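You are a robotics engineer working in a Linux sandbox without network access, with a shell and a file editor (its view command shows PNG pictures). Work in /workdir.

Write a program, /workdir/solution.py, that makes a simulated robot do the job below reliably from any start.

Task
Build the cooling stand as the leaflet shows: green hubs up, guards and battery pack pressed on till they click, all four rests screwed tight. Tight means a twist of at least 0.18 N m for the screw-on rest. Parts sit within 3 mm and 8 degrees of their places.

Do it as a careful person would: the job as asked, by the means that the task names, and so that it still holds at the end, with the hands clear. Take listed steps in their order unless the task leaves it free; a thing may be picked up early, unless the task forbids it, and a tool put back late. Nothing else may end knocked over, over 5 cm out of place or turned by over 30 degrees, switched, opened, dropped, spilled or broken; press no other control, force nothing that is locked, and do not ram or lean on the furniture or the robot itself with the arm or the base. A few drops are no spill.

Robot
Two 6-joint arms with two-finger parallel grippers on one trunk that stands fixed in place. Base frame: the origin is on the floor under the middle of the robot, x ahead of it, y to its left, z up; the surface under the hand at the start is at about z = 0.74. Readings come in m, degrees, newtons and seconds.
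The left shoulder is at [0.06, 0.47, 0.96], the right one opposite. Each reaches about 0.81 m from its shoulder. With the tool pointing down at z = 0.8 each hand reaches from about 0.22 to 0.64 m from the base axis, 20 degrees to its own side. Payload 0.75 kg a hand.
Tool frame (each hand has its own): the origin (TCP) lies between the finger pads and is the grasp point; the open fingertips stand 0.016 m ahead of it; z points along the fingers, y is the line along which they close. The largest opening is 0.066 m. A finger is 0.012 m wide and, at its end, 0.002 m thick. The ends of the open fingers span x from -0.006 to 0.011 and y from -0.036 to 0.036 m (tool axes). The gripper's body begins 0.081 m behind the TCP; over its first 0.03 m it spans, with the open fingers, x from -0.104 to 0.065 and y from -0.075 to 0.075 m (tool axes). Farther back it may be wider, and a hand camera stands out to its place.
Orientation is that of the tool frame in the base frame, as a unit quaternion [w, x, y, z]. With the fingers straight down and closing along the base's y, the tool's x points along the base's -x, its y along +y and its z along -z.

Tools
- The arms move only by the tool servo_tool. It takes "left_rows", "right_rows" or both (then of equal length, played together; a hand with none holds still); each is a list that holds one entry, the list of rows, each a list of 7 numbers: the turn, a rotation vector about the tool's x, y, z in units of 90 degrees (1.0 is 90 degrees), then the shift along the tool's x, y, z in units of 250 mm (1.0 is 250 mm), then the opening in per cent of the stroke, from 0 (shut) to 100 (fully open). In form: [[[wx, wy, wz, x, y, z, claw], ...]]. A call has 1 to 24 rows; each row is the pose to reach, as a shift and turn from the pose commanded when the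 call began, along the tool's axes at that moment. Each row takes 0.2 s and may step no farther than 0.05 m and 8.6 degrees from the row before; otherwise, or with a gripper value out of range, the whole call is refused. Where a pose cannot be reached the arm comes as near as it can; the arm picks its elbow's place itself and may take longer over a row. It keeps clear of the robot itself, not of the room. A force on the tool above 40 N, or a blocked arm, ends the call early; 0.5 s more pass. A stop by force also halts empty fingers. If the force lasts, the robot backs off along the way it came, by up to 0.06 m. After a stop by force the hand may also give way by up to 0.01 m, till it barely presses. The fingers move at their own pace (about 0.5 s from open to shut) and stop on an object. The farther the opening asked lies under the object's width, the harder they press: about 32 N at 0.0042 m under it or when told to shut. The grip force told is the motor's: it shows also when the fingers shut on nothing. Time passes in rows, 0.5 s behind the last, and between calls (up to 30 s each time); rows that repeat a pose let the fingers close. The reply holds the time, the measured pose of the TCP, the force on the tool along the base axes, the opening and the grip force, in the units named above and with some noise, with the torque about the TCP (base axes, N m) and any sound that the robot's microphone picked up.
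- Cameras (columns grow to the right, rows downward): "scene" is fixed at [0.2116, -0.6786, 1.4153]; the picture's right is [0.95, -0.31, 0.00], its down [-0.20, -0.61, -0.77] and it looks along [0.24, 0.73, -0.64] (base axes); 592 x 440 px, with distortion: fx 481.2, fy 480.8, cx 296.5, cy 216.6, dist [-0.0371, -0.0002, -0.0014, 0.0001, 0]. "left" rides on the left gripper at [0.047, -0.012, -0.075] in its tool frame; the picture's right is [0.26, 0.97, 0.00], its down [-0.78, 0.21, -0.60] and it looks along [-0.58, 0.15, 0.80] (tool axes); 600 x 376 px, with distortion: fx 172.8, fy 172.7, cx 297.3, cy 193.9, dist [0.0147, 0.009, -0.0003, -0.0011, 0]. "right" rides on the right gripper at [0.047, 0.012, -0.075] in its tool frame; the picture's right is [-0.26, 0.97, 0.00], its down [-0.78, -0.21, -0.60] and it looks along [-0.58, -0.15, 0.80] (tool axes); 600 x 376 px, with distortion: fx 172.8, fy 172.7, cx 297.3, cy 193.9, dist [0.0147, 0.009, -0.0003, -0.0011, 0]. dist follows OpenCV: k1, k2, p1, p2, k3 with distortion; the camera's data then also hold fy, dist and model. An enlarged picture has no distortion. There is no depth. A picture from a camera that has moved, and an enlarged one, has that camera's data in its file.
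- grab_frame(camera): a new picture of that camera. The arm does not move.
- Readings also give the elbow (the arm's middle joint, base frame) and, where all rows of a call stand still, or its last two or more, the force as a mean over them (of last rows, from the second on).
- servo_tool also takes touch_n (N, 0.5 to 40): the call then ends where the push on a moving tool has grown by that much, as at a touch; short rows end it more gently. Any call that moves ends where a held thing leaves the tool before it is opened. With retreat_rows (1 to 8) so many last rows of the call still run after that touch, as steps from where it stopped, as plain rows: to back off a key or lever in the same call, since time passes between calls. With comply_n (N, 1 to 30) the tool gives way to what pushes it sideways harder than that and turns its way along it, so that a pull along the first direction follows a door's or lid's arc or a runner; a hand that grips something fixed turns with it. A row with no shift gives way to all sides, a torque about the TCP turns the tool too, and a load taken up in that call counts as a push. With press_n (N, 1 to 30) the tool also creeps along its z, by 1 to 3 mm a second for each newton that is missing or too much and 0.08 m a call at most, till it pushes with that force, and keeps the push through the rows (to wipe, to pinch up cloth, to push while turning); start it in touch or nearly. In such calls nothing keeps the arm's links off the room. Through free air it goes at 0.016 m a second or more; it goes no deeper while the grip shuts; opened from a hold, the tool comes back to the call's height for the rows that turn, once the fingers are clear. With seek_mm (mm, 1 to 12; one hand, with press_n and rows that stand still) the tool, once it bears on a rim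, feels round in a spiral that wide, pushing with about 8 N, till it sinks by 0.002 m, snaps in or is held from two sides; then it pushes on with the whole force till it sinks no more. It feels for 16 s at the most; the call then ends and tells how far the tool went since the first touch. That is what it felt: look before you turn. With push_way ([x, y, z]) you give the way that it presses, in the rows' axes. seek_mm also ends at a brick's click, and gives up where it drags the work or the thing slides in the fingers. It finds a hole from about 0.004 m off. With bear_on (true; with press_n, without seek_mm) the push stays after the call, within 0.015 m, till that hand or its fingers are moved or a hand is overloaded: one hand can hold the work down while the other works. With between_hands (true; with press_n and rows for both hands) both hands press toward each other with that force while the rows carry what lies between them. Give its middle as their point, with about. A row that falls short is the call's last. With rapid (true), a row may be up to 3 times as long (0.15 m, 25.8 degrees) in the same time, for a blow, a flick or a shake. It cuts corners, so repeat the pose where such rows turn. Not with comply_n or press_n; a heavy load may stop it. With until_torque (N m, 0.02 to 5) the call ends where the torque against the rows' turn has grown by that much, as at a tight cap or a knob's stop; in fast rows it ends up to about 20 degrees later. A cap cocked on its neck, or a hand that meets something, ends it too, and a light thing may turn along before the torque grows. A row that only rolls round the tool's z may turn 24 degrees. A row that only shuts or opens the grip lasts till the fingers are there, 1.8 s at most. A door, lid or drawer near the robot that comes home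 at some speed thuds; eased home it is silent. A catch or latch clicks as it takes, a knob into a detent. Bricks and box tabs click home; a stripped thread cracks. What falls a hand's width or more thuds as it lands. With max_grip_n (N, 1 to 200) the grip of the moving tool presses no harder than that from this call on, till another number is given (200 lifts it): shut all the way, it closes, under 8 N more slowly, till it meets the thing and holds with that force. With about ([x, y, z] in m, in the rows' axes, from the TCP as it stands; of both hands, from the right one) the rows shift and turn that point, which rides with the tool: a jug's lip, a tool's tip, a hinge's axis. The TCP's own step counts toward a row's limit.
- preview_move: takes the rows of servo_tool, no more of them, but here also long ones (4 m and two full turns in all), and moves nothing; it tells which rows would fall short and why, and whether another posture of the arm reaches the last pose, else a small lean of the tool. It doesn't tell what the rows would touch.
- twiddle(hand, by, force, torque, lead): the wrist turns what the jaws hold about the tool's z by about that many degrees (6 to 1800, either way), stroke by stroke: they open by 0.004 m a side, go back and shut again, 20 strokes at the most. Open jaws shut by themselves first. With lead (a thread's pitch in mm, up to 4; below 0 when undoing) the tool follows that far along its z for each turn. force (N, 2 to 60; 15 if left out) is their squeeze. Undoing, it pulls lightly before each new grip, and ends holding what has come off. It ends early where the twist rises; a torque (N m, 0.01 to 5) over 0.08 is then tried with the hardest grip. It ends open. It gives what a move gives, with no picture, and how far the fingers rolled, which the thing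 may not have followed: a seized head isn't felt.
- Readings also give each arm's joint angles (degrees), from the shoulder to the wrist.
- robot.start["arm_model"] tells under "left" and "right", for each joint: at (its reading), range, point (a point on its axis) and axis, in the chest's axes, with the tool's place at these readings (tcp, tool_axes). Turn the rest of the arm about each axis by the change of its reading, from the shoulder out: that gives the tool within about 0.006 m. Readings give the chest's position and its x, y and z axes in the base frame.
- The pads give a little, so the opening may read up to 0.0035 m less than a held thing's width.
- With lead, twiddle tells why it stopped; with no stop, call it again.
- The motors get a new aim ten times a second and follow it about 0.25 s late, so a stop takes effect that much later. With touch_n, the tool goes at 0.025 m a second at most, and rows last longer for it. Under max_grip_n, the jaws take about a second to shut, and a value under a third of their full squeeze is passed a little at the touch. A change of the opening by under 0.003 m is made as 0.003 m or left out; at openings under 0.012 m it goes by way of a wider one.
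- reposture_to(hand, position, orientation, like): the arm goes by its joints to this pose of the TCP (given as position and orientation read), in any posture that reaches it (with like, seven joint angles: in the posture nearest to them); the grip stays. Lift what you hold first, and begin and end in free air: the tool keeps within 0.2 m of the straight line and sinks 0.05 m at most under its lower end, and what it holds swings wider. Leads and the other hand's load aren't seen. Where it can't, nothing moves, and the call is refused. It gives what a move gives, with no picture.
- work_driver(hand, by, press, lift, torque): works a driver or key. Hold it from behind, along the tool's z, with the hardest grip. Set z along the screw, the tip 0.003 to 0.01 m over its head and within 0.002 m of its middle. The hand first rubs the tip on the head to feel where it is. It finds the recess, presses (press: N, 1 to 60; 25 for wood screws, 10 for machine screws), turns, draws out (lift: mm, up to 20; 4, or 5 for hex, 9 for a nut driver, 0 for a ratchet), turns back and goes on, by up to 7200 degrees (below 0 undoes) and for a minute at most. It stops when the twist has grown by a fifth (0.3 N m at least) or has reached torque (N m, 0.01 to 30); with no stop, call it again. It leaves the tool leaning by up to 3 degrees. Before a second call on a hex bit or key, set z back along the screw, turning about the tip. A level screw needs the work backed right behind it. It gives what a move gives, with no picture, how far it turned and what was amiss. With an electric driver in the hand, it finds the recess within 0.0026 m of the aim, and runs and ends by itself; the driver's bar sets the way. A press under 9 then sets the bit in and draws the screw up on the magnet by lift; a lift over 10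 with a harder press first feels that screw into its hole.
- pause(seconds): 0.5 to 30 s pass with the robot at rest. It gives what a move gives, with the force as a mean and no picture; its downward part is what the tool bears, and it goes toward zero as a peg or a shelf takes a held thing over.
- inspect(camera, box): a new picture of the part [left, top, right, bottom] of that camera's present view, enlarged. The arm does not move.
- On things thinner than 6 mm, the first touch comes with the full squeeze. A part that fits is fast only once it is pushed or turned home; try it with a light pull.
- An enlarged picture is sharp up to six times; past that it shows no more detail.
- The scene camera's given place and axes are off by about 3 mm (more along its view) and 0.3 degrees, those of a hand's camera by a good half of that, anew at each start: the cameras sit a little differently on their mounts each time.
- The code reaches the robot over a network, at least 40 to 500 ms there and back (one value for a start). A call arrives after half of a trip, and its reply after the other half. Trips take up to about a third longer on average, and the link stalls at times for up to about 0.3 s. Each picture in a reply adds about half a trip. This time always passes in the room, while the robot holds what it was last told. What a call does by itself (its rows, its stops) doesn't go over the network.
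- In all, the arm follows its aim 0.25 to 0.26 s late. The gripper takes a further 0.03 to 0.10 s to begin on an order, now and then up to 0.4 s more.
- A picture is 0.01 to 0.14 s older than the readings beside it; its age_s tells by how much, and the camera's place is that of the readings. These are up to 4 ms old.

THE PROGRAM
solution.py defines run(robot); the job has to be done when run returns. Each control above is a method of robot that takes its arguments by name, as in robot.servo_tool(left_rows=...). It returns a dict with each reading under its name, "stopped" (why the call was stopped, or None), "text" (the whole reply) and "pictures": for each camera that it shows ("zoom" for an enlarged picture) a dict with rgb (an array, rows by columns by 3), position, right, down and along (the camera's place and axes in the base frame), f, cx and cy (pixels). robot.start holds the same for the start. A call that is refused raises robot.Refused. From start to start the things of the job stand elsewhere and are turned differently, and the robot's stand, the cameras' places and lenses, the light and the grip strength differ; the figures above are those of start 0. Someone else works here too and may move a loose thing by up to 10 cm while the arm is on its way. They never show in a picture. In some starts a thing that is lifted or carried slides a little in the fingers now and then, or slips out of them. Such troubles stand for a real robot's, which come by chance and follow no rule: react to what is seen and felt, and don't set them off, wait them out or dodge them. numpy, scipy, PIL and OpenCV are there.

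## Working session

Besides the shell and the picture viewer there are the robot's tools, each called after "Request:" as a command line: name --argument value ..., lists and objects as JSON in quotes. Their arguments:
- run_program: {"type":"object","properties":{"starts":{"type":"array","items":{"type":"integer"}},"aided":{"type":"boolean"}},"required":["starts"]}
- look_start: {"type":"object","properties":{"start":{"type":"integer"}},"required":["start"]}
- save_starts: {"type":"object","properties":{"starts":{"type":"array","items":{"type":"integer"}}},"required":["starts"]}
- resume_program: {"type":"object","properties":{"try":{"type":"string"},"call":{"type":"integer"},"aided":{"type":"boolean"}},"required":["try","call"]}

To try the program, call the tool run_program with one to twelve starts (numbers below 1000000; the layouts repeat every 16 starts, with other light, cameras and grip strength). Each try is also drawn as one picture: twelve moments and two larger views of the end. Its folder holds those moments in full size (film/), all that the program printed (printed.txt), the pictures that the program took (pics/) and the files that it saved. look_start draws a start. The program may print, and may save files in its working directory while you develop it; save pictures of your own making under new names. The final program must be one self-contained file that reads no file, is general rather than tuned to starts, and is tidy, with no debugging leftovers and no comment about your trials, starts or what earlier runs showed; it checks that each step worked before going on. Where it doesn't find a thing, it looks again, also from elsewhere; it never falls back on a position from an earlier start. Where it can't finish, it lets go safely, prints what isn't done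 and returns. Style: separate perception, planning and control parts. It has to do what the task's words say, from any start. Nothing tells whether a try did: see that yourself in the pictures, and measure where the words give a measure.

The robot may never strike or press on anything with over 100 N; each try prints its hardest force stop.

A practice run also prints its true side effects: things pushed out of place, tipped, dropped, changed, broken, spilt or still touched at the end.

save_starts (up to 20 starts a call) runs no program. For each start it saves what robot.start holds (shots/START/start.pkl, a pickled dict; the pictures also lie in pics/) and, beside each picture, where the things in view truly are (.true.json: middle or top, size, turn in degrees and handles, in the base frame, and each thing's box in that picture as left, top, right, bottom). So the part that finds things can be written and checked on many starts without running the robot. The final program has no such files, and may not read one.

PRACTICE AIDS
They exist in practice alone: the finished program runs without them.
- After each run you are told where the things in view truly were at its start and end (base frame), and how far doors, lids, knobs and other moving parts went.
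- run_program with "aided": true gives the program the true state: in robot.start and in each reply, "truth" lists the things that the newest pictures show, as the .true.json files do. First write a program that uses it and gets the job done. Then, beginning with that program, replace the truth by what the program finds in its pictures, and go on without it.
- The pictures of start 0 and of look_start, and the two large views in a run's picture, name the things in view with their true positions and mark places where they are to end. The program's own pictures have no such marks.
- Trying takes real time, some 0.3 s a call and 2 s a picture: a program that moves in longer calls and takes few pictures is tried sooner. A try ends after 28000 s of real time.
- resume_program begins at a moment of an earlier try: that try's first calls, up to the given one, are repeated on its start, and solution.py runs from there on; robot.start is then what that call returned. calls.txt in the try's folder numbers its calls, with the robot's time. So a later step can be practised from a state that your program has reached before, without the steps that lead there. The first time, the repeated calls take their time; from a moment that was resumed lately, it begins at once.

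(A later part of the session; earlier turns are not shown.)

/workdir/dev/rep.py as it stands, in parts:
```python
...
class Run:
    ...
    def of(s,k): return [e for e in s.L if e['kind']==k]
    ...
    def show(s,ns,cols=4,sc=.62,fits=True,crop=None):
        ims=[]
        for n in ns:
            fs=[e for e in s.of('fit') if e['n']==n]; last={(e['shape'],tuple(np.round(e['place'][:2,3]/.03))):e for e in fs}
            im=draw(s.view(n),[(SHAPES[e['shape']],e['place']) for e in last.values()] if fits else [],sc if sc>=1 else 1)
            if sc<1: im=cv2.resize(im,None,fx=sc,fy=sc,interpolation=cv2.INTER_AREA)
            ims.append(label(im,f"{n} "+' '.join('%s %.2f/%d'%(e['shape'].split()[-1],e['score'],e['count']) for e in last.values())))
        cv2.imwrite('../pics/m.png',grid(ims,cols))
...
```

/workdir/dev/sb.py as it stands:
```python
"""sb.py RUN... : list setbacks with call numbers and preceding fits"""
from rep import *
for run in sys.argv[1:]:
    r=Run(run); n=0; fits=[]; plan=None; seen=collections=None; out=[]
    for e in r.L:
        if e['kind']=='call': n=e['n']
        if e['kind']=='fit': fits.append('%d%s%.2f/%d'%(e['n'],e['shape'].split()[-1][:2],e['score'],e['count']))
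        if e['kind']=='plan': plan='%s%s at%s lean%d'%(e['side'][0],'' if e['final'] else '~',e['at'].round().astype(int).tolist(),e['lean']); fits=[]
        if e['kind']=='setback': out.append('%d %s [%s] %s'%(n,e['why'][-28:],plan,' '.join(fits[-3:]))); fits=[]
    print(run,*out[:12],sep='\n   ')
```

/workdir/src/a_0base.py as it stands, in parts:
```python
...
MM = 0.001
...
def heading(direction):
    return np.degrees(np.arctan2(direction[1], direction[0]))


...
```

Request:
run_program --starts '[26,32,33,34,35,36,37,38,39,40,41,42]'

```text
start 26: the program ran to its end; ended at 1619 s after 1036 calls; force stops 0; side effects: none; picture: runs/035_start26/film.png
truly, at the start (base frame, m): stand plate middle [0.525, 0.05, 0.784], turned -90.0 degrees; dust filter middle [0.395, 0.204, 0.756], turned -63.0 degrees; quiet case fan middle [0.548, 0.466, 0.756], turned 117.0 degrees; dust filter middle [0.365, 0.081, 0.756], turned -156.0 degrees; quiet case fan middle [0.435, 0.3, 0.759], turned 169.0 degrees; dust filter middle [0.373, -0.093, 0.756], turned -52.0 degrees; quiet case fan middle [0.676, 0.384, 0.747], turned 24.0 degrees; spacer post middle [0.403, -0.21, 0.771], turned 80.0 degrees; spacer post middle [0.339, -0.021, 0.771], turned -55.0 degrees; spacer post middle [0.652, -0.228, 0.759], turned 76.0 degrees; spacer post middle [0.52, -0.233, 0.771], turned -107.0 degrees; finger guard middle [0.35, 0.499, 0.744], turned 16.0 degrees; finger guard middle [0.579, 0.303, 0.756], turned -161.0 degrees; finger guard middle [0.575, 0.385, 0.756], turned -90.0 degrees; screw-on rest middle [0.564, -0.165, 0.76], turned -56.0 degrees; screw-on rest middle [0.352, -0.241, 0.76], turned -25.0 degrees
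truly, at the end (base frame, m): stand plate middle [0.52, 0.049, 0.784], turned -91.0 degrees; dust filter middle [0.544, 0.048, 0.772], turned 89.0 degrees; quiet case fan middle [0.546, 0.126, 0.784], turned 89.0 degrees; dust filter middle [0.546, 0.126, 0.772], turned 178.0 degrees; quiet case fan middle [0.544, 0.048, 0.784], turned -1.0 degrees; dust filter middle [0.542, -0.03, 0.772], turned -1.0 degrees; quiet case fan middle [0.542, -0.03, 0.784], turned -1.0 degrees; spacer post middle [0.461, -0.086, 0.787], turned 78.0 degrees; spacer post middle [0.573, -0.089, 0.787], turned -85.0 degrees; spacer post middle [0.468, 0.186, 0.787], turned 140.0 degrees; spacer post middle [0.579, 0.183, 0.787], turned -49.0 degrees; finger guard middle [0.544, 0.048, 0.797], turned 179.0 degrees; finger guard middle [0.542, -0.03, 0.797], turned -2.0 degrees; finger guard middle [0.546, 0.126, 0.797], turned -92.0 degrees; screw-on rest middle [0.467, 0.186, 0.814], turned -5.0 degrees; screw-on rest middle [0.461, -0.086, 0.814], turned -33.0 degrees
dust filter: stopped in row 13 (left hand): the held thing left the tool; the commanded pose is now the measured one
finger guard: it is not where it was
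battery pack: it lies on its side
battery pack: stopped in row 13 (right hand): the held thing left the tool; the commanded pose is now the measured one
The cooling stand is built.

start 32: the program ran to its end; ended at 1726 s after 941 calls; force stops 0; side effects: none; picture: runs/035_start32/film.png
truly, at the start (base frame, m): stand plate middle [0.526, 0.064, 0.784], turned -90.0 degrees; dust filter middle [0.374, 0.165, 0.756], turned -71.0 degrees; quiet case fan middle [0.381, 0.272, 0.759], turned 85.0 degrees; dust filter middle [0.367, -0.005, 0.756], turned 32.0 degrees; quiet case fan middle [0.45, 0.383, 0.759], turned -2.0 degrees; dust filter middle [0.361, -0.248, 0.756], turned 145.0 degrees; quiet case fan middle [0.569, 0.324, 0.759], turned 82.0 degrees; spacer post middle [0.398, 0.098, 0.771], turned 119.0 degrees; spacer post middle [0.378, -0.186, 0.771], turned -129.0 degrees; spacer post middle [0.624, -0.24, 0.771], turned -101.0 degrees; spacer post middle [0.423, -0.117, 0.771], turned 74.0 degrees; finger guard middle [0.372, 0.379, 0.756], turned 138.0 degrees; finger guard middle [0.498, 0.503, 0.744], turned 112.0 degrees; finger guard middle [0.64, 0.437, 0.755], turned -18.0 degrees; screw-on rest middle [0.464, -0.24, 0.76], turned 28.0 degrees; screw-on rest middle [0.56, -0.309, 0.76], turned -27.0 degrees
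truly, at the end (base frame, m): stand plate middle [0.521, 0.064, 0.784], turned -92.0 degrees; dust filter middle [0.546, 0.063, 0.772], turned 178.0 degrees; quiet case fan middle [0.543, -0.015, 0.784], turned -2.0 degrees; dust filter middle [0.548, 0.141, 0.772], turned 89.0 degrees; quiet case fan middle [0.545, 0.063, 0.784], turned 178.0 degrees; quiet case fan middle [0.547, 0.141, 0.784], turned 88.0 degrees; spacer post middle [0.581, 0.198, 0.787], turned 141.0 degrees; spacer post middle [0.462, -0.07, 0.787], turned -132.0 degrees; spacer post middle [0.469, 0.201, 0.787], turned -27.0 degrees; spacer post middle [0.574, -0.074, 0.787], turned 57.0 degrees; finger guard middle [0.548, 0.141, 0.797], turned 178.0 degrees; finger guard middle [0.543, -0.015, 0.797], turned 88.0 degrees; finger guard middle [0.545, 0.063, 0.797], turned -2.0 degrees; screw-on rest middle [0.462, -0.071, 0.814], turned -5.0 degrees; screw-on rest middle [0.581, 0.198, 0.814], turned 90.0 degrees; screw-on rest middle [0.469, 0.201, 0.814], turned -179.0 degrees
battery pack: it is not where it was
The cooling stand is built.

start 33: the program ran to its end; ended at 1590 s after 980 calls; force stops 0; side effects: none; picture: runs/035_start33/film.png
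truly, at the start (base frame, m): stand plate middle [0.525, 0.05, 0.784], turned -90.0 degrees; dust filter middle [0.578, 0.314, 0.756], turned 148.0 degrees; quiet case fan middle [0.371, 0.346, 0.759], turned -10.0 degrees; dust filter middle [0.38, 0.05, 0.756], turned -90.0 degrees; quiet case fan middle [0.495, 0.279, 0.759], turned -69.0 degrees; dust filter middle [0.38, -0.045, 0.756], turned -90.0 degrees; quiet case fan middle [0.572, 0.454, 0.758], turned -180.0 degrees; spacer post middle [0.676, -0.257, 0.759], turned 96.0 degrees; spacer post middle [0.52, -0.254, 0.771], turned 101.0 degrees; spacer post middle [0.457, -0.193, 0.771], turned 124.0 degrees; spacer post middle [0.381, -0.265, 0.771], turned -28.0 degrees; finger guard middle [0.36, 0.419, 0.756], turned -84.0 degrees; finger guard middle [0.473, 0.365, 0.756], turned -12.0 degrees; finger guard middle [0.353, 0.498, 0.744], turned 21.0 degrees; screw-on rest middle [0.361, -0.124, 0.76], turned -100.0 degrees; screw-on rest middle [0.519, -0.164, 0.76], turned -40.0 degrees
truly, at the end (base frame, m): stand plate middle [0.521, 0.048, 0.784], turned -91.0 degrees; dust filter middle [0.547, 0.126, 0.772], turned 179.0 degrees; quiet case fan middle [0.546, 0.048, 0.784], turned 179.0 degrees; dust filter middle [0.544, -0.03, 0.772], turned -91.0 degrees; quiet case fan middle [0.544, -0.03, 0.784], turned 179.0 degrees; dust filter middle [0.545, 0.048, 0.772], turned -91.0 degrees; quiet case fan middle [0.547, 0.126, 0.784], turned 89.0 degrees; spacer post middle [0.467, 0.186, 0.787], turned 169.0 degrees; spacer post middle [0.575, -0.088, 0.787], turned 100.0 degrees; spacer post middle [0.463, -0.087, 0.787], turned 138.0 degrees; spacer post middle [0.579, 0.184, 0.787],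 turned 34.0 degrees; finger guard middle [0.545, 0.048, 0.797], turned 89.0 degrees; finger guard middle [0.546, 0.126, 0.797], turned -1.0 degrees; finger guard middle [0.544, -0.03, 0.797], turned -91.0 degrees; screw-on rest middle [0.467, 0.185, 0.814], turned 55.0 degrees; screw-on rest middle [0.463, -0.087, 0.814], turned -32.0 degrees
fan: it is not where it was
The cooling stand is built.

start 34: the program ran to its end; ended at 1766 s after 995 calls; force stops 0; side effects: none; picture: runs/035_start34/film.png
truly, at the start (base frame, m): stand plate middle [0.525, 0.05, 0.784], turned -90.0 degrees; dust filter middle [0.374, 0.181, 0.756], turned 84.0 degrees; quiet case fan middle [0.409, 0.329, 0.759], turned 172.0 degrees; dust filter middle [0.364, 0.073, 0.756], turned -170.0 degrees; quiet case fan middle [0.528, 0.473, 0.754], turned 81.0 degrees; dust filter middle [0.403, -0.012, 0.756], turned 108.0 degrees; quiet case fan middle [0.605, 0.281, 0.759], turned 120.0 degrees; spacer post middle [0.467, -0.317, 0.771], turned -63.0 degrees; spacer post middle [0.542, -0.285, 0.771], turned 78.0 degrees; spacer post middle [0.431, -0.14, 0.771], turned -53.0 degrees; spacer post middle [0.65, -0.277, 0.759], turned 174.0 degrees; finger guard middle [0.368, 0.448, 0.756], turned 110.0 degrees; finger guard middle [0.419, 0.257, 0.756], turned 168.0 degrees; finger guard middle [0.718, 0.386, 0.744], turned 4.0 degrees; screw-on rest middle [0.6, -0.273, 0.76], turned 96.0 degrees; screw-on rest middle [0.573, -0.347, 0.76], turned -98.0 degrees
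truly, at the end (base frame, m): stand plate middle [0.521, 0.049, 0.784], turned -90.0 degrees; dust filter middle [0.546, 0.049, 0.772], turned 0.0 degrees; quiet case fan middle [0.546, 0.049, 0.784], turned 0.0 degrees; dust filter middle [0.545, -0.028, 0.772], turned 180.0 degrees; quiet case fan middle [0.546, 0.127, 0.784], turned 0.0 degrees; dust filter middle [0.545, 0.127, 0.772], turned 180.0 degrees; quiet case fan middle [0.545, -0.028, 0.784], turned 90.0 degrees; spacer post middle [0.466, 0.185, 0.787], turned 89.0 degrees; spacer post middle [0.465, -0.086, 0.787], turned 113.0 degrees; spacer post middle [0.577, 0.186, 0.787], turned -11.0 degrees; spacer post middle [0.577, -0.086, 0.787], turned -172.0 degrees; finger guard middle [0.545, 0.049, 0.797], turned -90.0 degrees; finger guard middle [0.545, 0.127, 0.797], turned 180.0 degrees; finger guard middle [0.545, -0.029, 0.797], turned 0.0 degrees; screw-on rest middle [0.465, 0.185, 0.814], turned 160.0 degrees; screw-on rest middle [0.577, 0.185, 0.814], turned -20.0 degrees
spacer post: stopped in row 8 (right hand): the held thing left the tool; the commanded pose is now the measured one
spacer post: it is not where it was
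The cooling stand is built.

start 35: the program ran to its end; ended at 1580 s after 944 calls; force stops 0; side effects: none; picture: runs/035_start35/film.png
truly, at the start (base frame, m): stand plate middle [0.475, 0.05, 0.784], turned -90.0 degrees; dust filter middle [0.352, 0.159, 0.756], turned -5.0 degrees; quiet case fan middle [0.308, 0.29, 0.759], turned -177.0 degrees; dust filter middle [0.35, 0.059, 0.756], turned -115.0 degrees; quiet case fan middle [0.45, 0.353, 0.759], turned 65.0 degrees; dust filter middle [0.464, -0.22, 0.756], turned -29.0 degrees; quiet case fan middle [0.49, 0.473, 0.755], turned -52.0 degrees; spacer post middle [0.363, -0.012, 0.771], turned -79.0 degrees; spacer post middle [0.289, -0.219, 0.771], turned 175.0 degrees; spacer post middle [0.528, -0.28, 0.771], turned -34.0 degrees; spacer post middle [0.478, -0.29, 0.771], turned 171.0 degrees; finger guard middle [0.366, 0.361, 0.756], turned 16.0 degrees; finger guard middle [0.699, 0.365, 0.744], turned 142.0 degrees; finger guard middle [0.537, 0.382, 0.756], turned -123.0 degrees; screw-on rest middle [0.374, -0.321, 0.76], turned 33.0 degrees; screw-on rest middle [0.431, -0.321, 0.76], turned -140.0 degrees
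truly, at the end (base frame, m): stand plate middle [0.461, 0.056, 0.784], turned -88.0 degrees; dust filter middle [0.485, 0.057, 0.772], turned -178.0 degrees; quiet case fan middle [0.488, -0.021, 0.784], turned 2.0 degrees; dust filter middle [0.483, 0.135, 0.772], turned -88.0 degrees; quiet case fan middle [0.483, 0.135, 0.784], turned 92.0 degrees; dust filter middle [0.488, -0.021, 0.772], turned 2.0 degrees; quiet case fan middle [0.485, 0.057, 0.784], turned -88.0 degrees; spacer post middle [0.512, 0.194, 0.787], turned -48.0 degrees; spacer post middle [0.522, -0.078, 0.787], turned 177.0 degrees; spacer post middle [0.41, -0.081, 0.787], turned -16.0 degrees; spacer post middle [0.4, 0.19, 0.787], turned -145.0 degrees; finger guard middle [0.485, 0.057, 0.797], turned 92.0 degrees; finger guard middle [0.488, -0.021, 0.797], turned 92.0 degrees; finger guard middle [0.482, 0.135, 0.797], turned -88.0 degrees; screw-on rest middle [0.41, -0.082, 0.814], turned 45.0 degrees; screw-on rest middle [0.4, 0.19, 0.814], turned -74.0 degrees
[3, 3, 2, 1, 4, 4]
finger guard: none is to be seen
finger guard: none is to be seen
screw-on rest: stopped in row 11 (left hand): the held thing left the tool; the commanded pose is now the measured one
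The cooling stand is built.

start 36: the program ran to its end; ended at 43 s after 26 calls; force stops 0; side effects: none; picture: runs/035_start36/film.png
truly, at the start (base frame, m): stand plate middle [0.525, 0.15, 0.784], turned -90.0 degrees; dust filter middle [0.38, 0.245, 0.756], turned -90.0 degrees; quiet case fan middle [0.472, 0.557, 0.757], turned 94.0 degrees; dust filter middle [0.392, 0.16, 0.756], turned -73.0 degrees; quiet case fan middle [0.504, 0.355, 0.759], turned 88.0 degrees; dust filter middle [0.367, 0.052, 0.756], turned -149.0 degrees; quiet case fan middle [0.663, 0.531, 0.753], turned -68.0 degrees; spacer post middle [0.516, -0.221, 0.771], turned 31.0 degrees; spacer post middle [0.537, -0.092, 0.771], turned -50.0 degrees; spacer post middle [0.38, -0.213, 0.771], turned -163.0 degrees; spacer post middle [0.567, -0.164, 0.771], turned 29.0 degrees; finger guard middle [0.572, 0.48, 0.756], turned -25.0 degrees; finger guard middle [0.382, 0.36, 0.756], turned 32.0 degrees; finger guard middle [0.374, 0.623, 0.744], turned -146.0 degrees; screw-on rest middle [0.343, -0.029, 0.76], turned 173.0 degrees; screw-on rest middle [0.448, -0.227, 0.76], turned 114.0 degrees
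truly, at the end (base frame, m): stand plate middle [0.525, 0.15, 0.784], turned -90.0 degrees; dust filter middle [0.38, 0.245, 0.756], turned -90.0 degrees; quiet case fan middle [0.472, 0.557, 0.757], turned 94.0 degrees; dust filter middle [0.392, 0.16, 0.756], turned -73.0 degrees; quiet case fan middle [0.504, 0.355, 0.759], turned 88.0 degrees; dust filter middle [0.367, 0.052, 0.756], turned -149.0 degrees; quiet case fan middle [0.663, 0.531, 0.753], turned -68.0 degrees; spacer post middle [0.516, -0.221, 0.771], turned 31.0 degrees; spacer post middle [0.537, -0.092, 0.771], turned -50.0 degrees; spacer post middle [0.38, -0.213, 0.771], turned -163.0 degrees; spacer post middle [0.567, -0.164, 0.771], turned 29.0 degrees; finger guard middle [0.572, 0.48, 0.756], turned -25.0 degrees; finger guard middle [0.382, 0.36, 0.756], turned 32.0 degrees; finger guard middle [0.374, 0.623, 0.744], turned -146.0 degrees; screw-on rest middle [0.343, -0.029, 0.76], turned 173.0 degrees; screw-on rest middle [0.448, -0.227, 0.76], turned 114.0 degrees
Traceback (most recent call last):
  File "solution.py", line 2162, in run
  File "solution.py", line 2171, in experiment
  File "solution.py", line 1812, in calibrate
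  File "solution.py", line 1845, in seek_plate
<run_path>.Setback: the stand's plate was not found

start 37: the program ran to its end; ended at 1695 s after 1024 calls; force stops 0; side effects: none; picture: runs/035_start37/film.png
truly, at the start (base frame, m): stand plate middle [0.525, 0.05, 0.784], turned -90.0 degrees; dust filter middle [0.38, 0.145, 0.756], turned -90.0 degrees; quiet case fan middle [0.44, 0.461, 0.757], turned -138.0 degrees; dust filter middle [0.388, -0.035, 0.756], turned -106.0 degrees; quiet case fan middle [0.471, 0.313, 0.759], turned -54.0 degrees; dust filter middle [0.362, -0.153, 0.756], turned -87.0 degrees; quiet case fan middle [0.615, 0.341, 0.759], turned 20.0 degrees; spacer post middle [0.411, -0.267, 0.771], turned 71.0 degrees; spacer post middle [0.396, -0.219, 0.771], turned 67.0 degrees; spacer post middle [0.579, -0.331, 0.771], turned -50.0 degrees; spacer post middle [0.619, -0.147, 0.771], turned 92.0 degrees; finger guard middle [0.536, 0.494, 0.744], turned 167.0 degrees; finger guard middle [0.62, 0.415, 0.756], turned -91.0 degrees; finger guard middle [0.376, 0.225, 0.756], turned -120.0 degrees; screw-on rest middle [0.353, -0.231, 0.76], turned -91.0 degrees; screw-on rest middle [0.568, -0.284, 0.76], turned 73.0 degrees
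truly, at the end (base frame, m): stand plate middle [0.517, 0.048, 0.784], turned -92.0 degrees; dust filter middle [0.545, 0.125, 0.772], turned -93.0 degrees; quiet case fan middle [0.545, 0.125, 0.784], turned 178.0 degrees; dust filter middle [0.541, 0.047, 0.772], turned -2.0 degrees; quiet case fan middle [0.542, 0.047, 0.784], turned 177.0 degrees; dust filter middle [0.538, -0.03, 0.772], turned 88.0 degrees; quiet case fan middle [0.538, -0.03, 0.784], turned -92.0 degrees; spacer post middle [0.579, 0.182, 0.787], turned 127.0 degrees; spacer post middle [0.456, -0.085, 0.787], turned 65.0 degrees; spacer post middle [0.467, 0.187, 0.787], turned 150.0 degrees; finger guard middle [0.541, 0.047, 0.797], turned -2.0 degrees; finger guard middle [0.545, 0.125, 0.797], turned -93.0 degrees; finger guard middle [0.538, -0.031, 0.797], turned 177.0 degrees; screw-on rest middle [0.456, -0.085, 0.814], turned -97.0 degrees; screw-on rest middle [0.579, 0.182, 0.814], turned 141.0 degrees; screw-on rest middle [0.568, -0.09, 0.814], turned 59.0 degrees
dust filter: it is not where it was
The cooling stand is built.

start 38: the program ran to its end; ended at 1792 s after 1019 calls; force stops 0; side effects: none; picture: runs/035_start38/film.png
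truly, at the start (base frame, m): stand plate middle [0.525, 0.05, 0.784], turned -90.0 degrees; dust filter middle [0.371, 0.091, 0.756], turned 106.0 degrees; quiet case fan middle [0.374, 0.203, 0.759], turned -8.0 degrees; dust filter middle [0.365, -0.019, 0.756], turned -22.0 degrees; quiet case fan middle [0.511, 0.273, 0.759], turned -177.0 degrees; dust filter middle [0.381, -0.117, 0.756], turned -74.0 degrees; quiet case fan middle [0.599, 0.39, 0.759], turned 24.0 degrees; spacer post middle [0.626, -0.289, 0.771], turned -98.0 degrees; spacer post middle [0.563, -0.313, 0.771], turned -154.0 degrees; spacer post middle [0.614, -0.132, 0.771], turned -114.0 degrees; spacer post middle [0.47, -0.151, 0.771], turned 136.0 degrees; finger guard middle [0.472, 0.468, 0.752], turned -49.0 degrees; finger guard middle [0.461, 0.36, 0.756], turned -163.0 degrees; finger guard middle [0.616, 0.473, 0.751], turned 12.0 degrees; screw-on rest middle [0.669, -0.24, 0.748], turned -142.0 degrees; screw-on rest middle [0.489, -0.23, 0.76], turned -44.0 degrees
truly, at the end (base frame, m): stand plate middle [0.519, 0.051, 0.784], turned -91.0 degrees; dust filter middle [0.544, 0.128, 0.772], turned 179.0 degrees; quiet case fan middle [0.543, 0.05, 0.784], turned -91.0 degrees; dust filter middle [0.543, 0.05, 0.772], turned 89.0 degrees; quiet case fan middle [0.544, 0.128, 0.784], turned 179.0 degrees; dust filter middle [0.542, -0.027, 0.772], turned -1.0 degrees; quiet case fan middle [0.541, -0.028, 0.784], turned -91.0 degrees; spacer post middle [0.572, -0.086, 0.787], turned -83.0 degrees; spacer post middle [0.46, -0.084, 0.787], turned -136.0 degrees; spacer post middle [0.465, 0.187, 0.787], turned -57.0 degrees; spacer post middle [0.577, 0.186, 0.787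], turned -178.0 degrees; finger guard middle [0.544, 0.128, 0.797], turned -91.0 degrees; finger guard middle [0.542, -0.028, 0.797], turned 89.0 degrees; finger guard middle [0.543, 0.05, 0.797], turned -91.0 degrees; screw-on rest middle [0.465, 0.187, 0.814], turned -75.0 degrees; screw-on rest middle [0.573, -0.086, 0.814], turned -56.0 degrees
spacer post: it is not where it was
The cooling stand is built.

start 39: the program ran to its end; ended at 1910 s after 981 calls; force stops 0; side effects: none; picture: runs/035_start39/film.png
truly, at the start (base frame, m): stand plate middle [0.525, 0.1, 0.784], turned -90.0 degrees; dust filter middle [0.407, 0.209, 0.756], turned 75.0 degrees; quiet case fan middle [0.495, 0.522, 0.754], turned 106.0 degrees; dust filter middle [0.372, 0.119, 0.756], turned -45.0 degrees; quiet case fan middle [0.66, 0.391, 0.754], turned 42.0 degrees; dust filter middle [0.402, -0.019, 0.756], turned -113.0 degrees; quiet case fan middle [0.581, 0.534, 0.754], turned -38.0 degrees; spacer post middle [0.539, -0.259, 0.771], turned 130.0 degrees; spacer post middle [0.338, 0.059, 0.771], turned -167.0 degrees; spacer post middle [0.567, -0.32, 0.75], turned 180.0 degrees; spacer post middle [0.572, -0.091, 0.771], turned 10.0 degrees; finger guard middle [0.368, 0.388, 0.756], turned 151.0 degrees; finger guard middle [0.573, 0.361, 0.756], turned -36.0 degrees; finger guard middle [0.349, 0.549, 0.744], turned 76.0 degrees; screw-on rest middle [0.67, -0.196, 0.748], turned -107.0 degrees; screw-on rest middle [0.575, -0.211, 0.76], turned 67.0 degrees
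truly, at the end (base frame, m): stand plate middle [0.521, 0.1, 0.784], turned -89.0 degrees; dust filter middle [0.547, 0.022, 0.772], turned 91.0 degrees; quiet case fan middle [0.544, 0.178, 0.784], turned 1.0 degrees; dust filter middle [0.544, 0.179, 0.772], turned 1.0 degrees; quiet case fan middle [0.547, 0.022, 0.784], turned 91.0 degrees; dust filter middle [0.545, 0.101, 0.772], turned -89.0 degrees; quiet case fan middle [0.546, 0.101, 0.784], turned -89.0 degrees; spacer post middle [0.58, -0.035, 0.787], turned -119.0 degrees; spacer post middle [0.574, 0.238, 0.787], turned -136.0 degrees; spacer post middle [0.462, 0.235, 0.787], turned -145.0 degrees; spacer post middle [0.468, -0.037, 0.787], turned 25.0 degrees; finger guard middle [0.543, 0.179, 0.797], turned -178.0 degrees; finger guard middle [0.545, 0.101, 0.797], turned 1.0 degrees; finger guard middle [0.547, 0.023, 0.797], turned -179.0 degrees; screw-on rest middle [0.462, 0.235, 0.814], turned -109.0 degrees; screw-on rest middle [0.468, -0.037, 0.814], turned 77.0 degrees
fan: it is not where it was
The cooling stand is built.

start 40: the program ran to its end; ended at 1538 s after 1021 calls; force stops 0; side effects: none; picture: runs/035_start40/film.png
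truly, at the start (base frame, m): stand plate middle [0.525, 0.05, 0.784], turned -90.0 degrees; dust filter middle [0.355, 0.135, 0.756], turned 85.0 degrees; quiet case fan middle [0.352, 0.435, 0.759], turned 174.0 degrees; dust filter middle [0.425, 0.307, 0.756], turned 92.0 degrees; quiet case fan middle [0.522, 0.474, 0.754], turned -27.0 degrees; dust filter middle [0.359, -0.073, 0.756], turned 121.0 degrees; quiet case fan middle [0.555, 0.386, 0.759], turned -62.0 degrees; spacer post middle [0.522, -0.146, 0.771], turned -37.0 degrees; spacer post middle [0.571, -0.327, 0.771], turned 141.0 degrees; spacer post middle [0.626, 0.109, 0.771], turned 7.0 degrees; spacer post middle [0.652, -0.319, 0.75], turned 86.0 degrees; finger guard middle [0.433, 0.466, 0.753], turned -42.0 degrees; finger guard middle [0.708, 0.444, 0.744], turned -49.0 degrees; finger guard middle [0.501, 0.264, 0.756], turned 156.0 degrees; screw-on rest middle [0.659, -0.196, 0.748], turned -46.0 degrees; screw-on rest middle [0.356, -0.192, 0.76], turned -136.0 degrees
truly, at the end (base frame, m): stand plate middle [0.523, 0.049, 0.784], turned -90.0 degrees; dust filter middle [0.547, 0.049, 0.772], turned -90.0 degrees; quiet case fan middle [0.547, 0.049, 0.784], turned 0.0 degrees; dust filter middle [0.547, 0.127, 0.772], turned 90.0 degrees; quiet case fan middle [0.548, 0.127, 0.784], turned -90.0 degrees; dust filter middle [0.547, -0.029, 0.772], turned 180.0 degrees; quiet case fan middle [0.547, -0.029, 0.784], turned 180.0 degrees; spacer post middle [0.466, -0.086, 0.787], turned -25.0 degrees; spacer post middle [0.578, -0.087, 0.787], turned 155.0 degrees; spacer post middle [0.579, 0.185, 0.787], turned 7.0 degrees; spacer post middle [0.468, 0.186, 0.787], turned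 -163.0 degrees; finger guard middle [0.548, 0.127, 0.797], turned -90.0 degrees; finger guard middle [0.547, -0.029, 0.797], turned -91.0 degrees; finger guard middle [0.547, 0.049, 0.797], turned -90.0 degrees; screw-on rest middle [0.468, 0.185, 0.814], turned 9.0 degrees; screw-on rest middle [0.578, -0.087, 0.814], turned -158.0 degrees
The cooling stand is built.

start 41: the program ran to its end; ended at 1528 s after 970 calls; force stops 0; side effects: none; picture: runs/035_start41/film.png
truly, at the start (base frame, m): stand plate middle [0.525, 0.05, 0.784], turned -90.0 degrees; dust filter middle [0.392, 0.132, 0.756], turned -118.0 degrees; quiet case fan middle [0.492, 0.371, 0.759], turned -119.0 degrees; dust filter middle [0.4, 0.056, 0.756], turned -94.0 degrees; quiet case fan middle [0.572, 0.36, 0.759], turned -177.0 degrees; dust filter middle [0.383, -0.018, 0.756], turned 160.0 degrees; quiet case fan middle [0.579, 0.254, 0.759], turned 56.0 degrees; spacer post middle [0.653, -0.263, 0.759], turned -31.0 degrees; spacer post middle [0.652, -0.221, 0.75], turned 81.0 degrees; spacer post middle [0.565, -0.268, 0.771], turned 30.0 degrees; spacer post middle [0.447, -0.155, 0.771], turned -153.0 degrees; finger guard middle [0.498, 0.525, 0.744], turned 152.0 degrees; finger guard middle [0.374, 0.358, 0.756], turned -65.0 degrees; finger guard middle [0.707, 0.419, 0.744], turned 159.0 degrees; screw-on rest middle [0.502, -0.164, 0.76], turned -16.0 degrees; screw-on rest middle [0.596, -0.324, 0.76], turned -143.0 degrees
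truly, at the end (base frame, m): stand plate middle [0.52, 0.051, 0.784], turned -90.0 degrees; dust filter middle [0.544, 0.129, 0.772], turned -90.0 degrees; quiet case fan middle [0.544, 0.051, 0.784], turned 90.0 degrees; dust filter middle [0.544, -0.027, 0.772], turned 180.0 degrees; quiet case fan middle [0.544, -0.026, 0.784], turned 90.0 degrees; dust filter middle [0.544, 0.051, 0.772], turned -90.0 degrees; quiet case fan middle [0.544, 0.129, 0.784], turned 90.0 degrees; spacer post middle [0.576, -0.085, 0.787], turned -16.0 degrees; spacer post middle [0.464, 0.188, 0.787], turned -93.0 degrees; spacer post middle [0.463, -0.085, 0.787], turned 44.0 degrees; spacer post middle [0.576, 0.187, 0.787], turned -105.0 degrees; finger guard middle [0.544, 0.129, 0.797], turned -180.0 degrees; finger guard middle [0.544, 0.051, 0.797], turned 90.0 degrees; finger guard middle [0.543, -0.027, 0.797], turned 90.0 degrees; screw-on rest middle [0.463, -0.085, 0.814], turned -6.0 degrees; screw-on rest middle [0.575, -0.085, 0.814], turned -139.0 degrees
The cooling stand is built.

start 42: the program ran to its end; ended at 1650 s after 1040 calls; force stops 1, the hardest at 40 N; side effects: none; picture: runs/035_start42/film.png
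truly, at the start (base frame, m): stand plate middle [0.525, 0.05, 0.784], turned -90.0 degrees; dust filter middle [0.395, 0.204, 0.756], turned -63.0 degrees; quiet case fan middle [0.548, 0.466, 0.756], turned 117.0 degrees; dust filter middle [0.365, 0.081, 0.756], turned -156.0 degrees; quiet case fan middle [0.435, 0.3, 0.759], turned 169.0 degrees; dust filter middle [0.373, -0.093, 0.756], turned -52.0 degrees; quiet case fan middle [0.676, 0.384, 0.747], turned 24.0 degrees; spacer post middle [0.403, -0.21, 0.771], turned 80.0 degrees; spacer post middle [0.339, -0.021, 0.771], turned -55.0 degrees; spacer post middle [0.652, -0.228, 0.759], turned 76.0 degrees; spacer post middle [0.52, -0.233, 0.771], turned -107.0 degrees; finger guard middle [0.35, 0.499, 0.744], turned 16.0 degrees; finger guard middle [0.579, 0.303, 0.756], turned -161.0 degrees; finger guard middle [0.575, 0.385, 0.756], turned -90.0 degrees; screw-on rest middle [0.564, -0.165, 0.76], turned -56.0 degrees; screw-on rest middle [0.352, -0.241, 0.76], turned -25.0 degrees
truly, at the end (base frame, m): stand plate middle [0.521, 0.05, 0.784], turned -91.0 degrees; dust filter middle [0.544, 0.049, 0.772], turned 89.0 degrees; quiet case fan middle [0.545, 0.127, 0.784], turned 90.0 degrees; dust filter middle [0.545, 0.127, 0.772], turned -91.0 degrees; quiet case fan middle [0.545, 0.049, 0.784], turned 0.0 degrees; dust filter middle [0.544, -0.028, 0.772], turned -1.0 degrees; quiet case fan middle [0.544, -0.028, 0.784], turned -1.0 degrees; spacer post middle [0.577, 0.185, 0.787], turned 125.0 degrees; spacer post middle [0.575, -0.087, 0.787], turned -84.0 degrees; spacer post middle [0.466, 0.186, 0.787], turned 134.0 degrees; spacer post middle [0.463, -0.086, 0.787], turned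 -90.0 degrees; finger guard middle [0.545, 0.049, 0.797], turned 180.0 degrees; finger guard middle [0.544, -0.029, 0.797], turned 89.0 degrees; finger guard middle [0.545, 0.127, 0.797], turned -91.0 degrees; screw-on rest middle [0.466, 0.186, 0.814], turned -3.0 degrees; screw-on rest middle [0.463, -0.086, 0.814], turned -33.0 degrees
battery pack: it lies on its side
battery pack: it did not click
spacer post: it is not where it was
The cooling stand is built.
```

```bash
cd /workdir/dev && cat load.py && python3 - <<'EOF'
from rep import *
r=Run('035_start36')
for e in r.of('fit'): print(e['n'],e['fn'],e['shape'],round(e['score'],2),round(e['count']),(e['place'][:3,3]/MM).round(),round(heading(e['place'][:3,0])))
print([ (n,e['side']) for n,e in r.looks.items()])
ns=list(r.looks)[-4:]
r.show(ns,2,1)
EOF
```

```text
import glob,os,sys,json,pickle
SRC=os.path.join(os.path.dirname(os.path.abspath(__file__)),'..','src')
for _f in sorted(glob.glob(SRC+'/[a-y]_*.py')): exec(compile(open(_f).read(),_f,'exec'))
np.set_printoptions(precision=2,suppress=True,linewidth=200)
def loadpic(path):
    p=json.load(open(path.replace('.png','.json'))); p['rgb']=cv2.imread(path)[:,:,::-1].copy(); return p
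def draw(view,items,scale=1,gamma=.7):
    im=(255*np.clip(view.rgb[:,:,::-1]/255,0,1)**gamma).astype(np.uint8); im=cv2.resize(im,None,fx=scale,fy=scale,interpolation=cv2.INTER_CUBIC)
    for it in items:
        shape,place=it[:2]; others=it[2] if len(it)>2 else ()
        t=view.visible_edges(shape,place,others)
        if len(t)==0: continue
        px,n=view.trace(t,inverse(view.camera)@place)
        off,su=edge_candidates(view,px,n,t,3); ok=(su*np.exp(-.5*(off/1.3)**2)).max(1)>.3
        for p,o in zip(px,ok): cv2.circle(im,tuple((((p+.5)*scale-.5)*16).astype(int)),16,(0,255,255) if o else (0,0,255),-1,cv2.LINE_AA,4)
    return im
def grid(ims,n):
    h=max(i.shape[0] for i in ims);w=max(i.shape[1] for i in ims)
    ims=[cv2.copyMakeBorder(i,0,h-i.shape[0],0,w-i.shape[1],cv2.BORDER_CONSTANT) for i in ims]
    while len(ims)%n: ims=ims+[np.zeros_like(ims[0])]
    return np.vstack([np.hstack(ims[i:i+n]) for i in range(0,len(ims),n)])
def label(im,t):
    cv2.putText(im,t,(4,14),0,.45,(0,0,0),3);cv2.putText(im,t,(4,14),0,.45,(255,255,255),1); return im
def toolpose(r,sd):
    q=r[sd+'_orientation']; return pose(r[sd+'_position'],Rotation.from_quat([*q[1:],q[0]]).as_matrix())
def truthpose(t):
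    if t['name']=='stand plate': return pose([*t['centre'][:2],0.768],spin([0,0,t['yaw']+90]))
    return pose([*t['centre'][:2],t['foot_top_z'][1]],spin([0,0,t['yaw']]))
def handview(e):
    sd=e['side']; T=toolpose(e['r'],sd); C=camera_pose(e['pic']); M=inverse(C)@T
    return View(e['pic'],C,[s.at(M) for s in finger_solids(e['r'][sd+'_opening'])]),T
def bundle(make,P,obs,iters=4,fixed=(),prior=1.0,verbose=True):
    """make(P)->Shape ; obs: list of [view,place,others]; refines P (mm) and places"""
    from scipy.spatial import cKDTree
    names=[k for k in P if k not in fixed]
    for it in range(iters):
        sh=make(P); shs=[make({**P,k:P[k]+.01}) for k in names]
        A=np.eye(len(names))/prior**2*.01; b=np.zeros(len(names)); tot=[];sc=[]
        for o in obs:
            v,pl,oth=o; f=fit_shape(v,sh,pl,(10,10,5,5),5,oth); o[1]=pl=f.place; sc.append(f.score)
            t=v.visible_edges(sh,pl,oth)
            if len(t)<12: continue
            ic=inverse(v.camera)@pl; px,n=v.trace(t,ic); off,su=edge_candidates(v,px,n,t,5)
            be=su*np.exp(-.5*(off/(2.5 if it<iters-2 else 1.3))**2); k=be.argmax(1); r=off[np.arange(len(k)),k]; w=be.max(1)*t[:,WEIGHT]
            eye=inverse(ic)[:3,3]; Js=[]
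            for s2 in shs:
                t2=s2.edges(eye); d,i=cKDTree(np.c_[t2[:,POINT],t2[:,OUTWARD]*.01]).query(np.c_[t[:,POINT],t[:,OUTWARD]*.01])
                Js.append(((v.pixels(carry(ic,t2[i,POINT]))-px)*n).sum(1)/.01*(d<1e-4))
            Js=np.array(Js).T
            Jp=np.array([((v.pixels(carry(ic@(pose(np.eye(3)[j]*1e-5) if j<3 else turn(np.eye(3)[j-3]*.01)),t[:,POINT]))-px)*n).sum(1)/.01 for j in range(6)]).T
            H=np.linalg.inv(Jp.T@(Jp*w[:,None])+np.eye(6)*.01); G=Js.T@(Jp*w[:,None])
            A+=Js.T@(Js*w[:,None])-G@H@G.T; b+=Js.T@(w*r)-G@H@(Jp.T@(w*r)); tot.append((w@r**2)/w.sum())
        d=np.linalg.solve(A,b)
        for k,x in zip(names,d): P[k]+=x
        if verbose: print('rms %.3f score %.3f'%(np.sqrt(np.mean(tot)),np.mean(sc)))
    sd=np.sqrt(np.diag(np.linalg.inv(A)))
    print(', '.join('%s %.2f(%.2f)'%(k,P[k],s) for k,s in zip(names,sd)))
3 search_shape plate 0.58 529 [534. 172. 767.] -3
3 fit_shape plate 0.58 530 [534. 172. 767.] -2
5 search_shape plate 0.94 541 [535. 136. 768.] -2
5 fit_shape plate 0.93 541 [535. 136. 768.] -2
7 search_shape plate 0.9 367 [537. 141. 768.] 1
7 fit_shape plate 0.9 367 [537. 141. 768.] 1
9 search_shape plate 0.89 600 [535. 142. 767.] 0
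9 fit_shape plate 0.89 600 [535. 142. 767.] 0
11 search_shape plate 0.89 605 [534. 139. 768.] 0
11 fit_shape plate 0.89 605 [534. 139. 768.] 0
13 search_shape plate 0.91 396 [535. 138. 768.] -1
13 fit_shape plate 0.91 396 [535. 138. 768.] -1
15 search_shape plate 0.92 476 [535. 138. 768.] -1
15 fit_shape plate 0.92 476 [535. 138. 768.] -1
17 search_shape plate 0.92 483 [536. 139. 768.] 0
17 fit_shape plate 0.92 483 [536. 139. 768.] 0
20 search_shape plate 0.2 271 [526.  84. 789.] -6
20 fit_shape plate 0.21 268 [525.  82. 793.] -6
22 search_shape plate 0.17 556 [ 481. -241.  752.] -96
22 fit_shape plate 0.17 571 [ 480. -241.  752.] -96
24 search_shape plate 0.11 527 [ 550. -165.  767.] 145
24 fit_shape plate 0.12 511 [ 550. -164.  765.] 145
26 search_shape plate 0.59 140 [520. 140. 775.] 173
26 fit_shape plate 0.58 140 [519. 140. 775.] 173
[(3, 'left'), (5, 'left'), (7, 'left'), (9, 'left'), (11, 'left'), (13, 'left'), (15, 'left'), (17, 'left'), (20, 'right'), (22, 'right'), (24, 'right'), (26, 'right')]
```

View /workdir/pics/m.png

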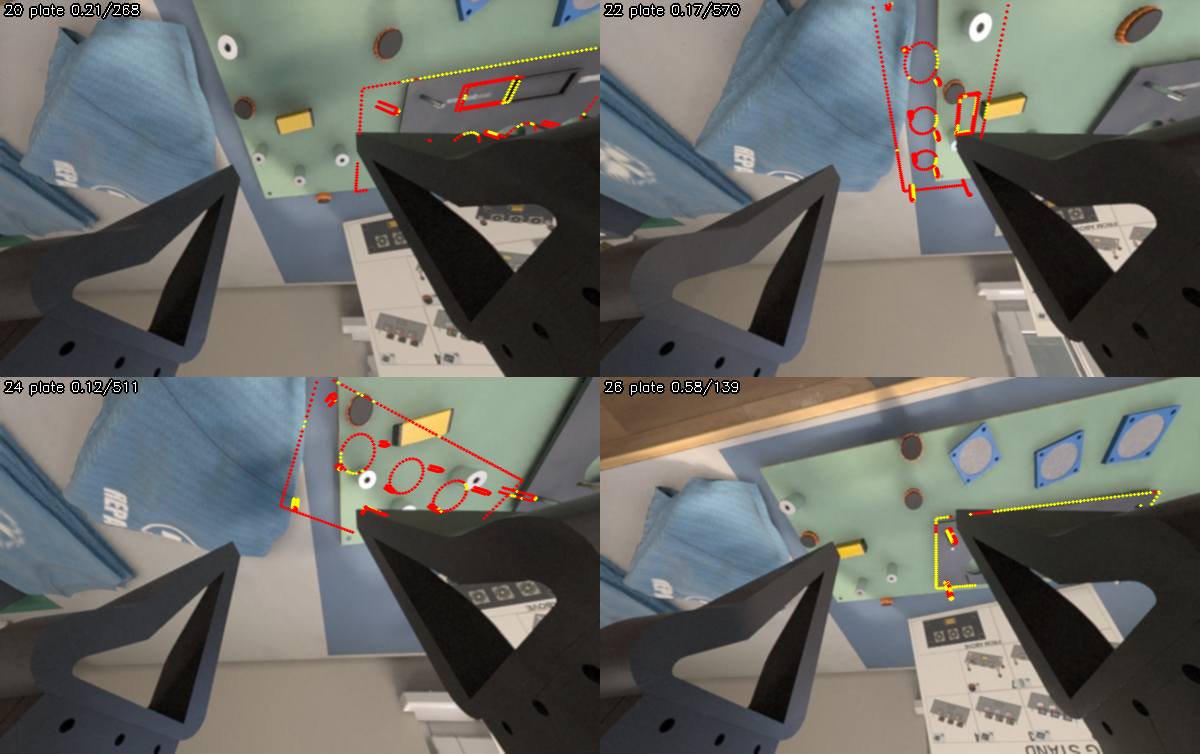

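```bash
cd /workdir/dev && python3 - <<'EOF'
from rep import *
for d in sorted(glob.glob('../runs/03[45]_*')):
    r=Run(os.path.basename(d)); out=[]; side=None
    for e in r.of('fit'):
        if e['shape']!='plate' or e['n']>60: break
        if e['fn']!='fit_shape': continue
        s=r.looks[e['n']]['side']
        if s!=side: out.append('|'+s[0]); side=s
        out.append('%d/%d%s'%(e['score']*100,e['count']/10,'*' if r.looks[e['n']]['points'] is None else ''))
    print(d[8:],*out)
EOF
```

```text
034_start16 |l 64/47* 94/55 93/37 90/59 89/59 90/41 91/47 93/49 |r 74/35* 93/58 83/55 89/40 87/57 87/51 90/43 93/51
034_start17 |l 71/44* 94/55 93/38 88/59 91/58 91/41 89/48 92/49 |r 75/33* 93/58 83/55 92/40 87/57 88/52 91/44 93/52
034_start19 |l 65/61* 92/58 92/38 88/59 89/57 89/43 89/49 92/51 |r 77/50* 91/59 83/55 91/40 88/56 87/50 90/41 92/51
034_start23 |l 63/52* 93/55 92/37 91/60 88/58 89/39 91/48 92/48 |r 70/38* 91/59 83/55 91/37 88/56 84/51 89/43 91/52
034_start24 |l 67/47* 94/55 93/37 91/60 89/58 89/42 90/48 92/49 |r 72/35* 92/58 83/55 91/40 88/55 90/49 91/42 92/52
034_start25 |l 62/47* 94/56 92/38 85/60 88/59 90/42 89/48 91/49 |r 71/37* 90/58 83/56 91/40 86/57 87/50 90/43 93/51
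034_start26 |l 69/43* 93/56 93/38 89/59 91/59 91/43 90/48 93/50 |r 74/40* 93/58 83/56 90/39 87/56 86/51 90/42 92/52
034_start27 |l 65/47* 94/55 93/38 88/58 89/58 88/43 90/48 93/49 |r 70/43* 92/58 83/56 92/41 86/56 86/51 89/42 91/52
034_start28 |l 68/63* 94/56 93/37 87/59 90/57 90/42 89/48 92/51 |r 71/53* 91/59 84/55 90/39 87/56 81/52 91/42 91/52
034_start29 |l 62/65* 92/55 92/37 90/60 88/58 89/41 90/49 92/50 |r 71/45* 87/59 84/54 89/40 86/56 80/51 90/42 90/52
034_start30 |l 70/46* 93/54 93/37 88/59 89/58 91/42 91/48 93/49 |r 71/38* 93/58 83/56 92/40 88/56 88/51 90/42 92/52
034_start31 |l 67/43* 94/55 92/37 87/59 88/58 90/42 89/48 92/50 |r 70/30* 91/58 82/56 90/40 85/57 86/51 88/43 91/52
035_start26 |l 69/43* 93/56 94/38 89/58 90/58 91/43 91/48 93/50 |r 72/40* 92/58 83/56 90/39 88/56 87/51 90/43 93/52
035_start32 |l 61/48* 92/56 94/37 89/60 89/58 89/43 90/48 92/49 |r 71/34* 92/59 82/55 90/40 88/56 89/51 89/42 91/51
035_start33 |l 63/47* 93/57 93/37 87/59 89/57 90/45 89/49 92/49 |r 68/37* 91/58 83/56 91/39 87/57 87/51 88/43 91/51
035_start34 |l 63/46* 93/57 92/38 90/60 89/57 90/40 89/48 93/49 |r 73/41* 92/58 82/55 89/40 87/56 88/52 89/43 91/52
035_start35 |l 68/59* 94/58 94/38 89/59 90/56 89/44 91/50 93/52 |r 75/46* 91/58 88/53 93/40 90/56 89/49 92/42 94/51
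035_start36 |l 58/53* 93/54 90/36 89/59 89/60 90/39 92/47 91/48 |r 20/26* 16/57* 12/51* 57/13*
035_start37 |l 70/44* 94/56 93/36 89/59 90/58 90/43 90/48 92/49 |r 73/34* 93/58 85/56 93/38 89/55 90/51 91/42 93/52
035_start38 |l 70/42* 93/57 93/38 88/60 89/58 91/43 90/48 93/49 |r 72/37* 93/58 85/55 93/39 90/56 90/51 94/42 93/51
035_start39 |l 61/52* 94/54 92/36 91/59 89/58 90/38 90/48 93/48 |r 72/32* 92/57 83/56 91/37 88/56 88/50 89/42 92/52
035_start40 |l 64/47* 93/55 93/37 86/60 88/58 88/41 89/48 93/49 |r 70/35* 90/58 83/55 90/39 86/56 85/51 90/43 92/52
035_start41 |l 65/46* 94/55 93/38 92/59 90/59 91/41 91/48 93/49 |r 68/35* 92/58 86/56 91/39 91/56 89/51 91/42 93/52
035_start42 |l 69/43* 93/56 93/38 89/59 91/59 92/41 90/47 93/49 |r 73/40* 93/58 85/57 91/39 88/57 89/51 91/42 93/52
```

```bash
cd /workdir/dev && python3 sb.py 035_start26 035_start34 035_start35 035_start42 | cut -c1-200; python3 tw.py 035 2>&1 | tail -20 | cut -c1-250; cat tw.py
```

```text
035_start26
   89 pose is now the measured one [l at[364, 85, 756] lean9] 82fi0.95/163 84fi0.96/163 88fi0.93/149
   333 it is not where it was [r at[371, 49, 756] lean35] 331gu0.96/192 333gu0.05/194
   391 it lies on its side [l at[367, 38, 762] lean9] 385pa0.81/94 387pa0.80/94 391pa0.61/50
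   412 pose is now the measured one [r~ at[399, 92, 762] lean35] 405pa0.90/94 407pa0.93/94 411pa0.96/86
035_start34
   429 pose is now the measured one [r at[466, -322, 771] lean0] 424po0.78/62 426po0.84/62
   458 it is not where it was [r~ at[463, -321, 771] lean0] 458po0.07/57
035_start35
   323 none is to be seen [l at[371, 355, 756] lean14] 317pl0.86/226 323pl0.84/209 323gu0.95/199
   378 none is to be seen [l at[371, 355, 756] lean14] 374gu0.00/0 377gu0.14/129 378gu0.14/159
   924 pose is now the measured one [l at[348, -1, 761] lean0] 910re0.81/61 919pl0.97/38 919re0.83/61
035_start42
   338 it lies on its side [l at[371, 41, 762] lean10] 332pa0.77/94 334pa0.77/94 338pa0.50/47
   384 it did not click [l at[370, -80, 762] lean19] 379pl0.66/224 384pa0.68/86 384pl0.64/223
   473 it is not where it was [r~ at[521, -230, 771] lean0] 473po0.11/61
from rep import *
for d in sorted(glob.glob('../runs/'+sys.argv[1])):
    r=Run(os.path.basename(d)); out=[]; h=0
    for e in r.L:
        if e['kind']=='strokeplan': out.append('\n   [%s len%d lean%d]'%(e['side'][0],e['length'],e['lean']))
        if e['kind']=='stroke': h=e['h']
        if e['kind']=='tighten': out.append('h%.1f:'%h+','.join('%.0f'%x for x in e['tw']))
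        if e['kind']=='tight': out.append('TIGHT')
    t=' '.join(out); t='\n'.join(l for l in t.split('\n') if ':' in l)
    if t: print(os.path.basename(d),'\n'+t)
```

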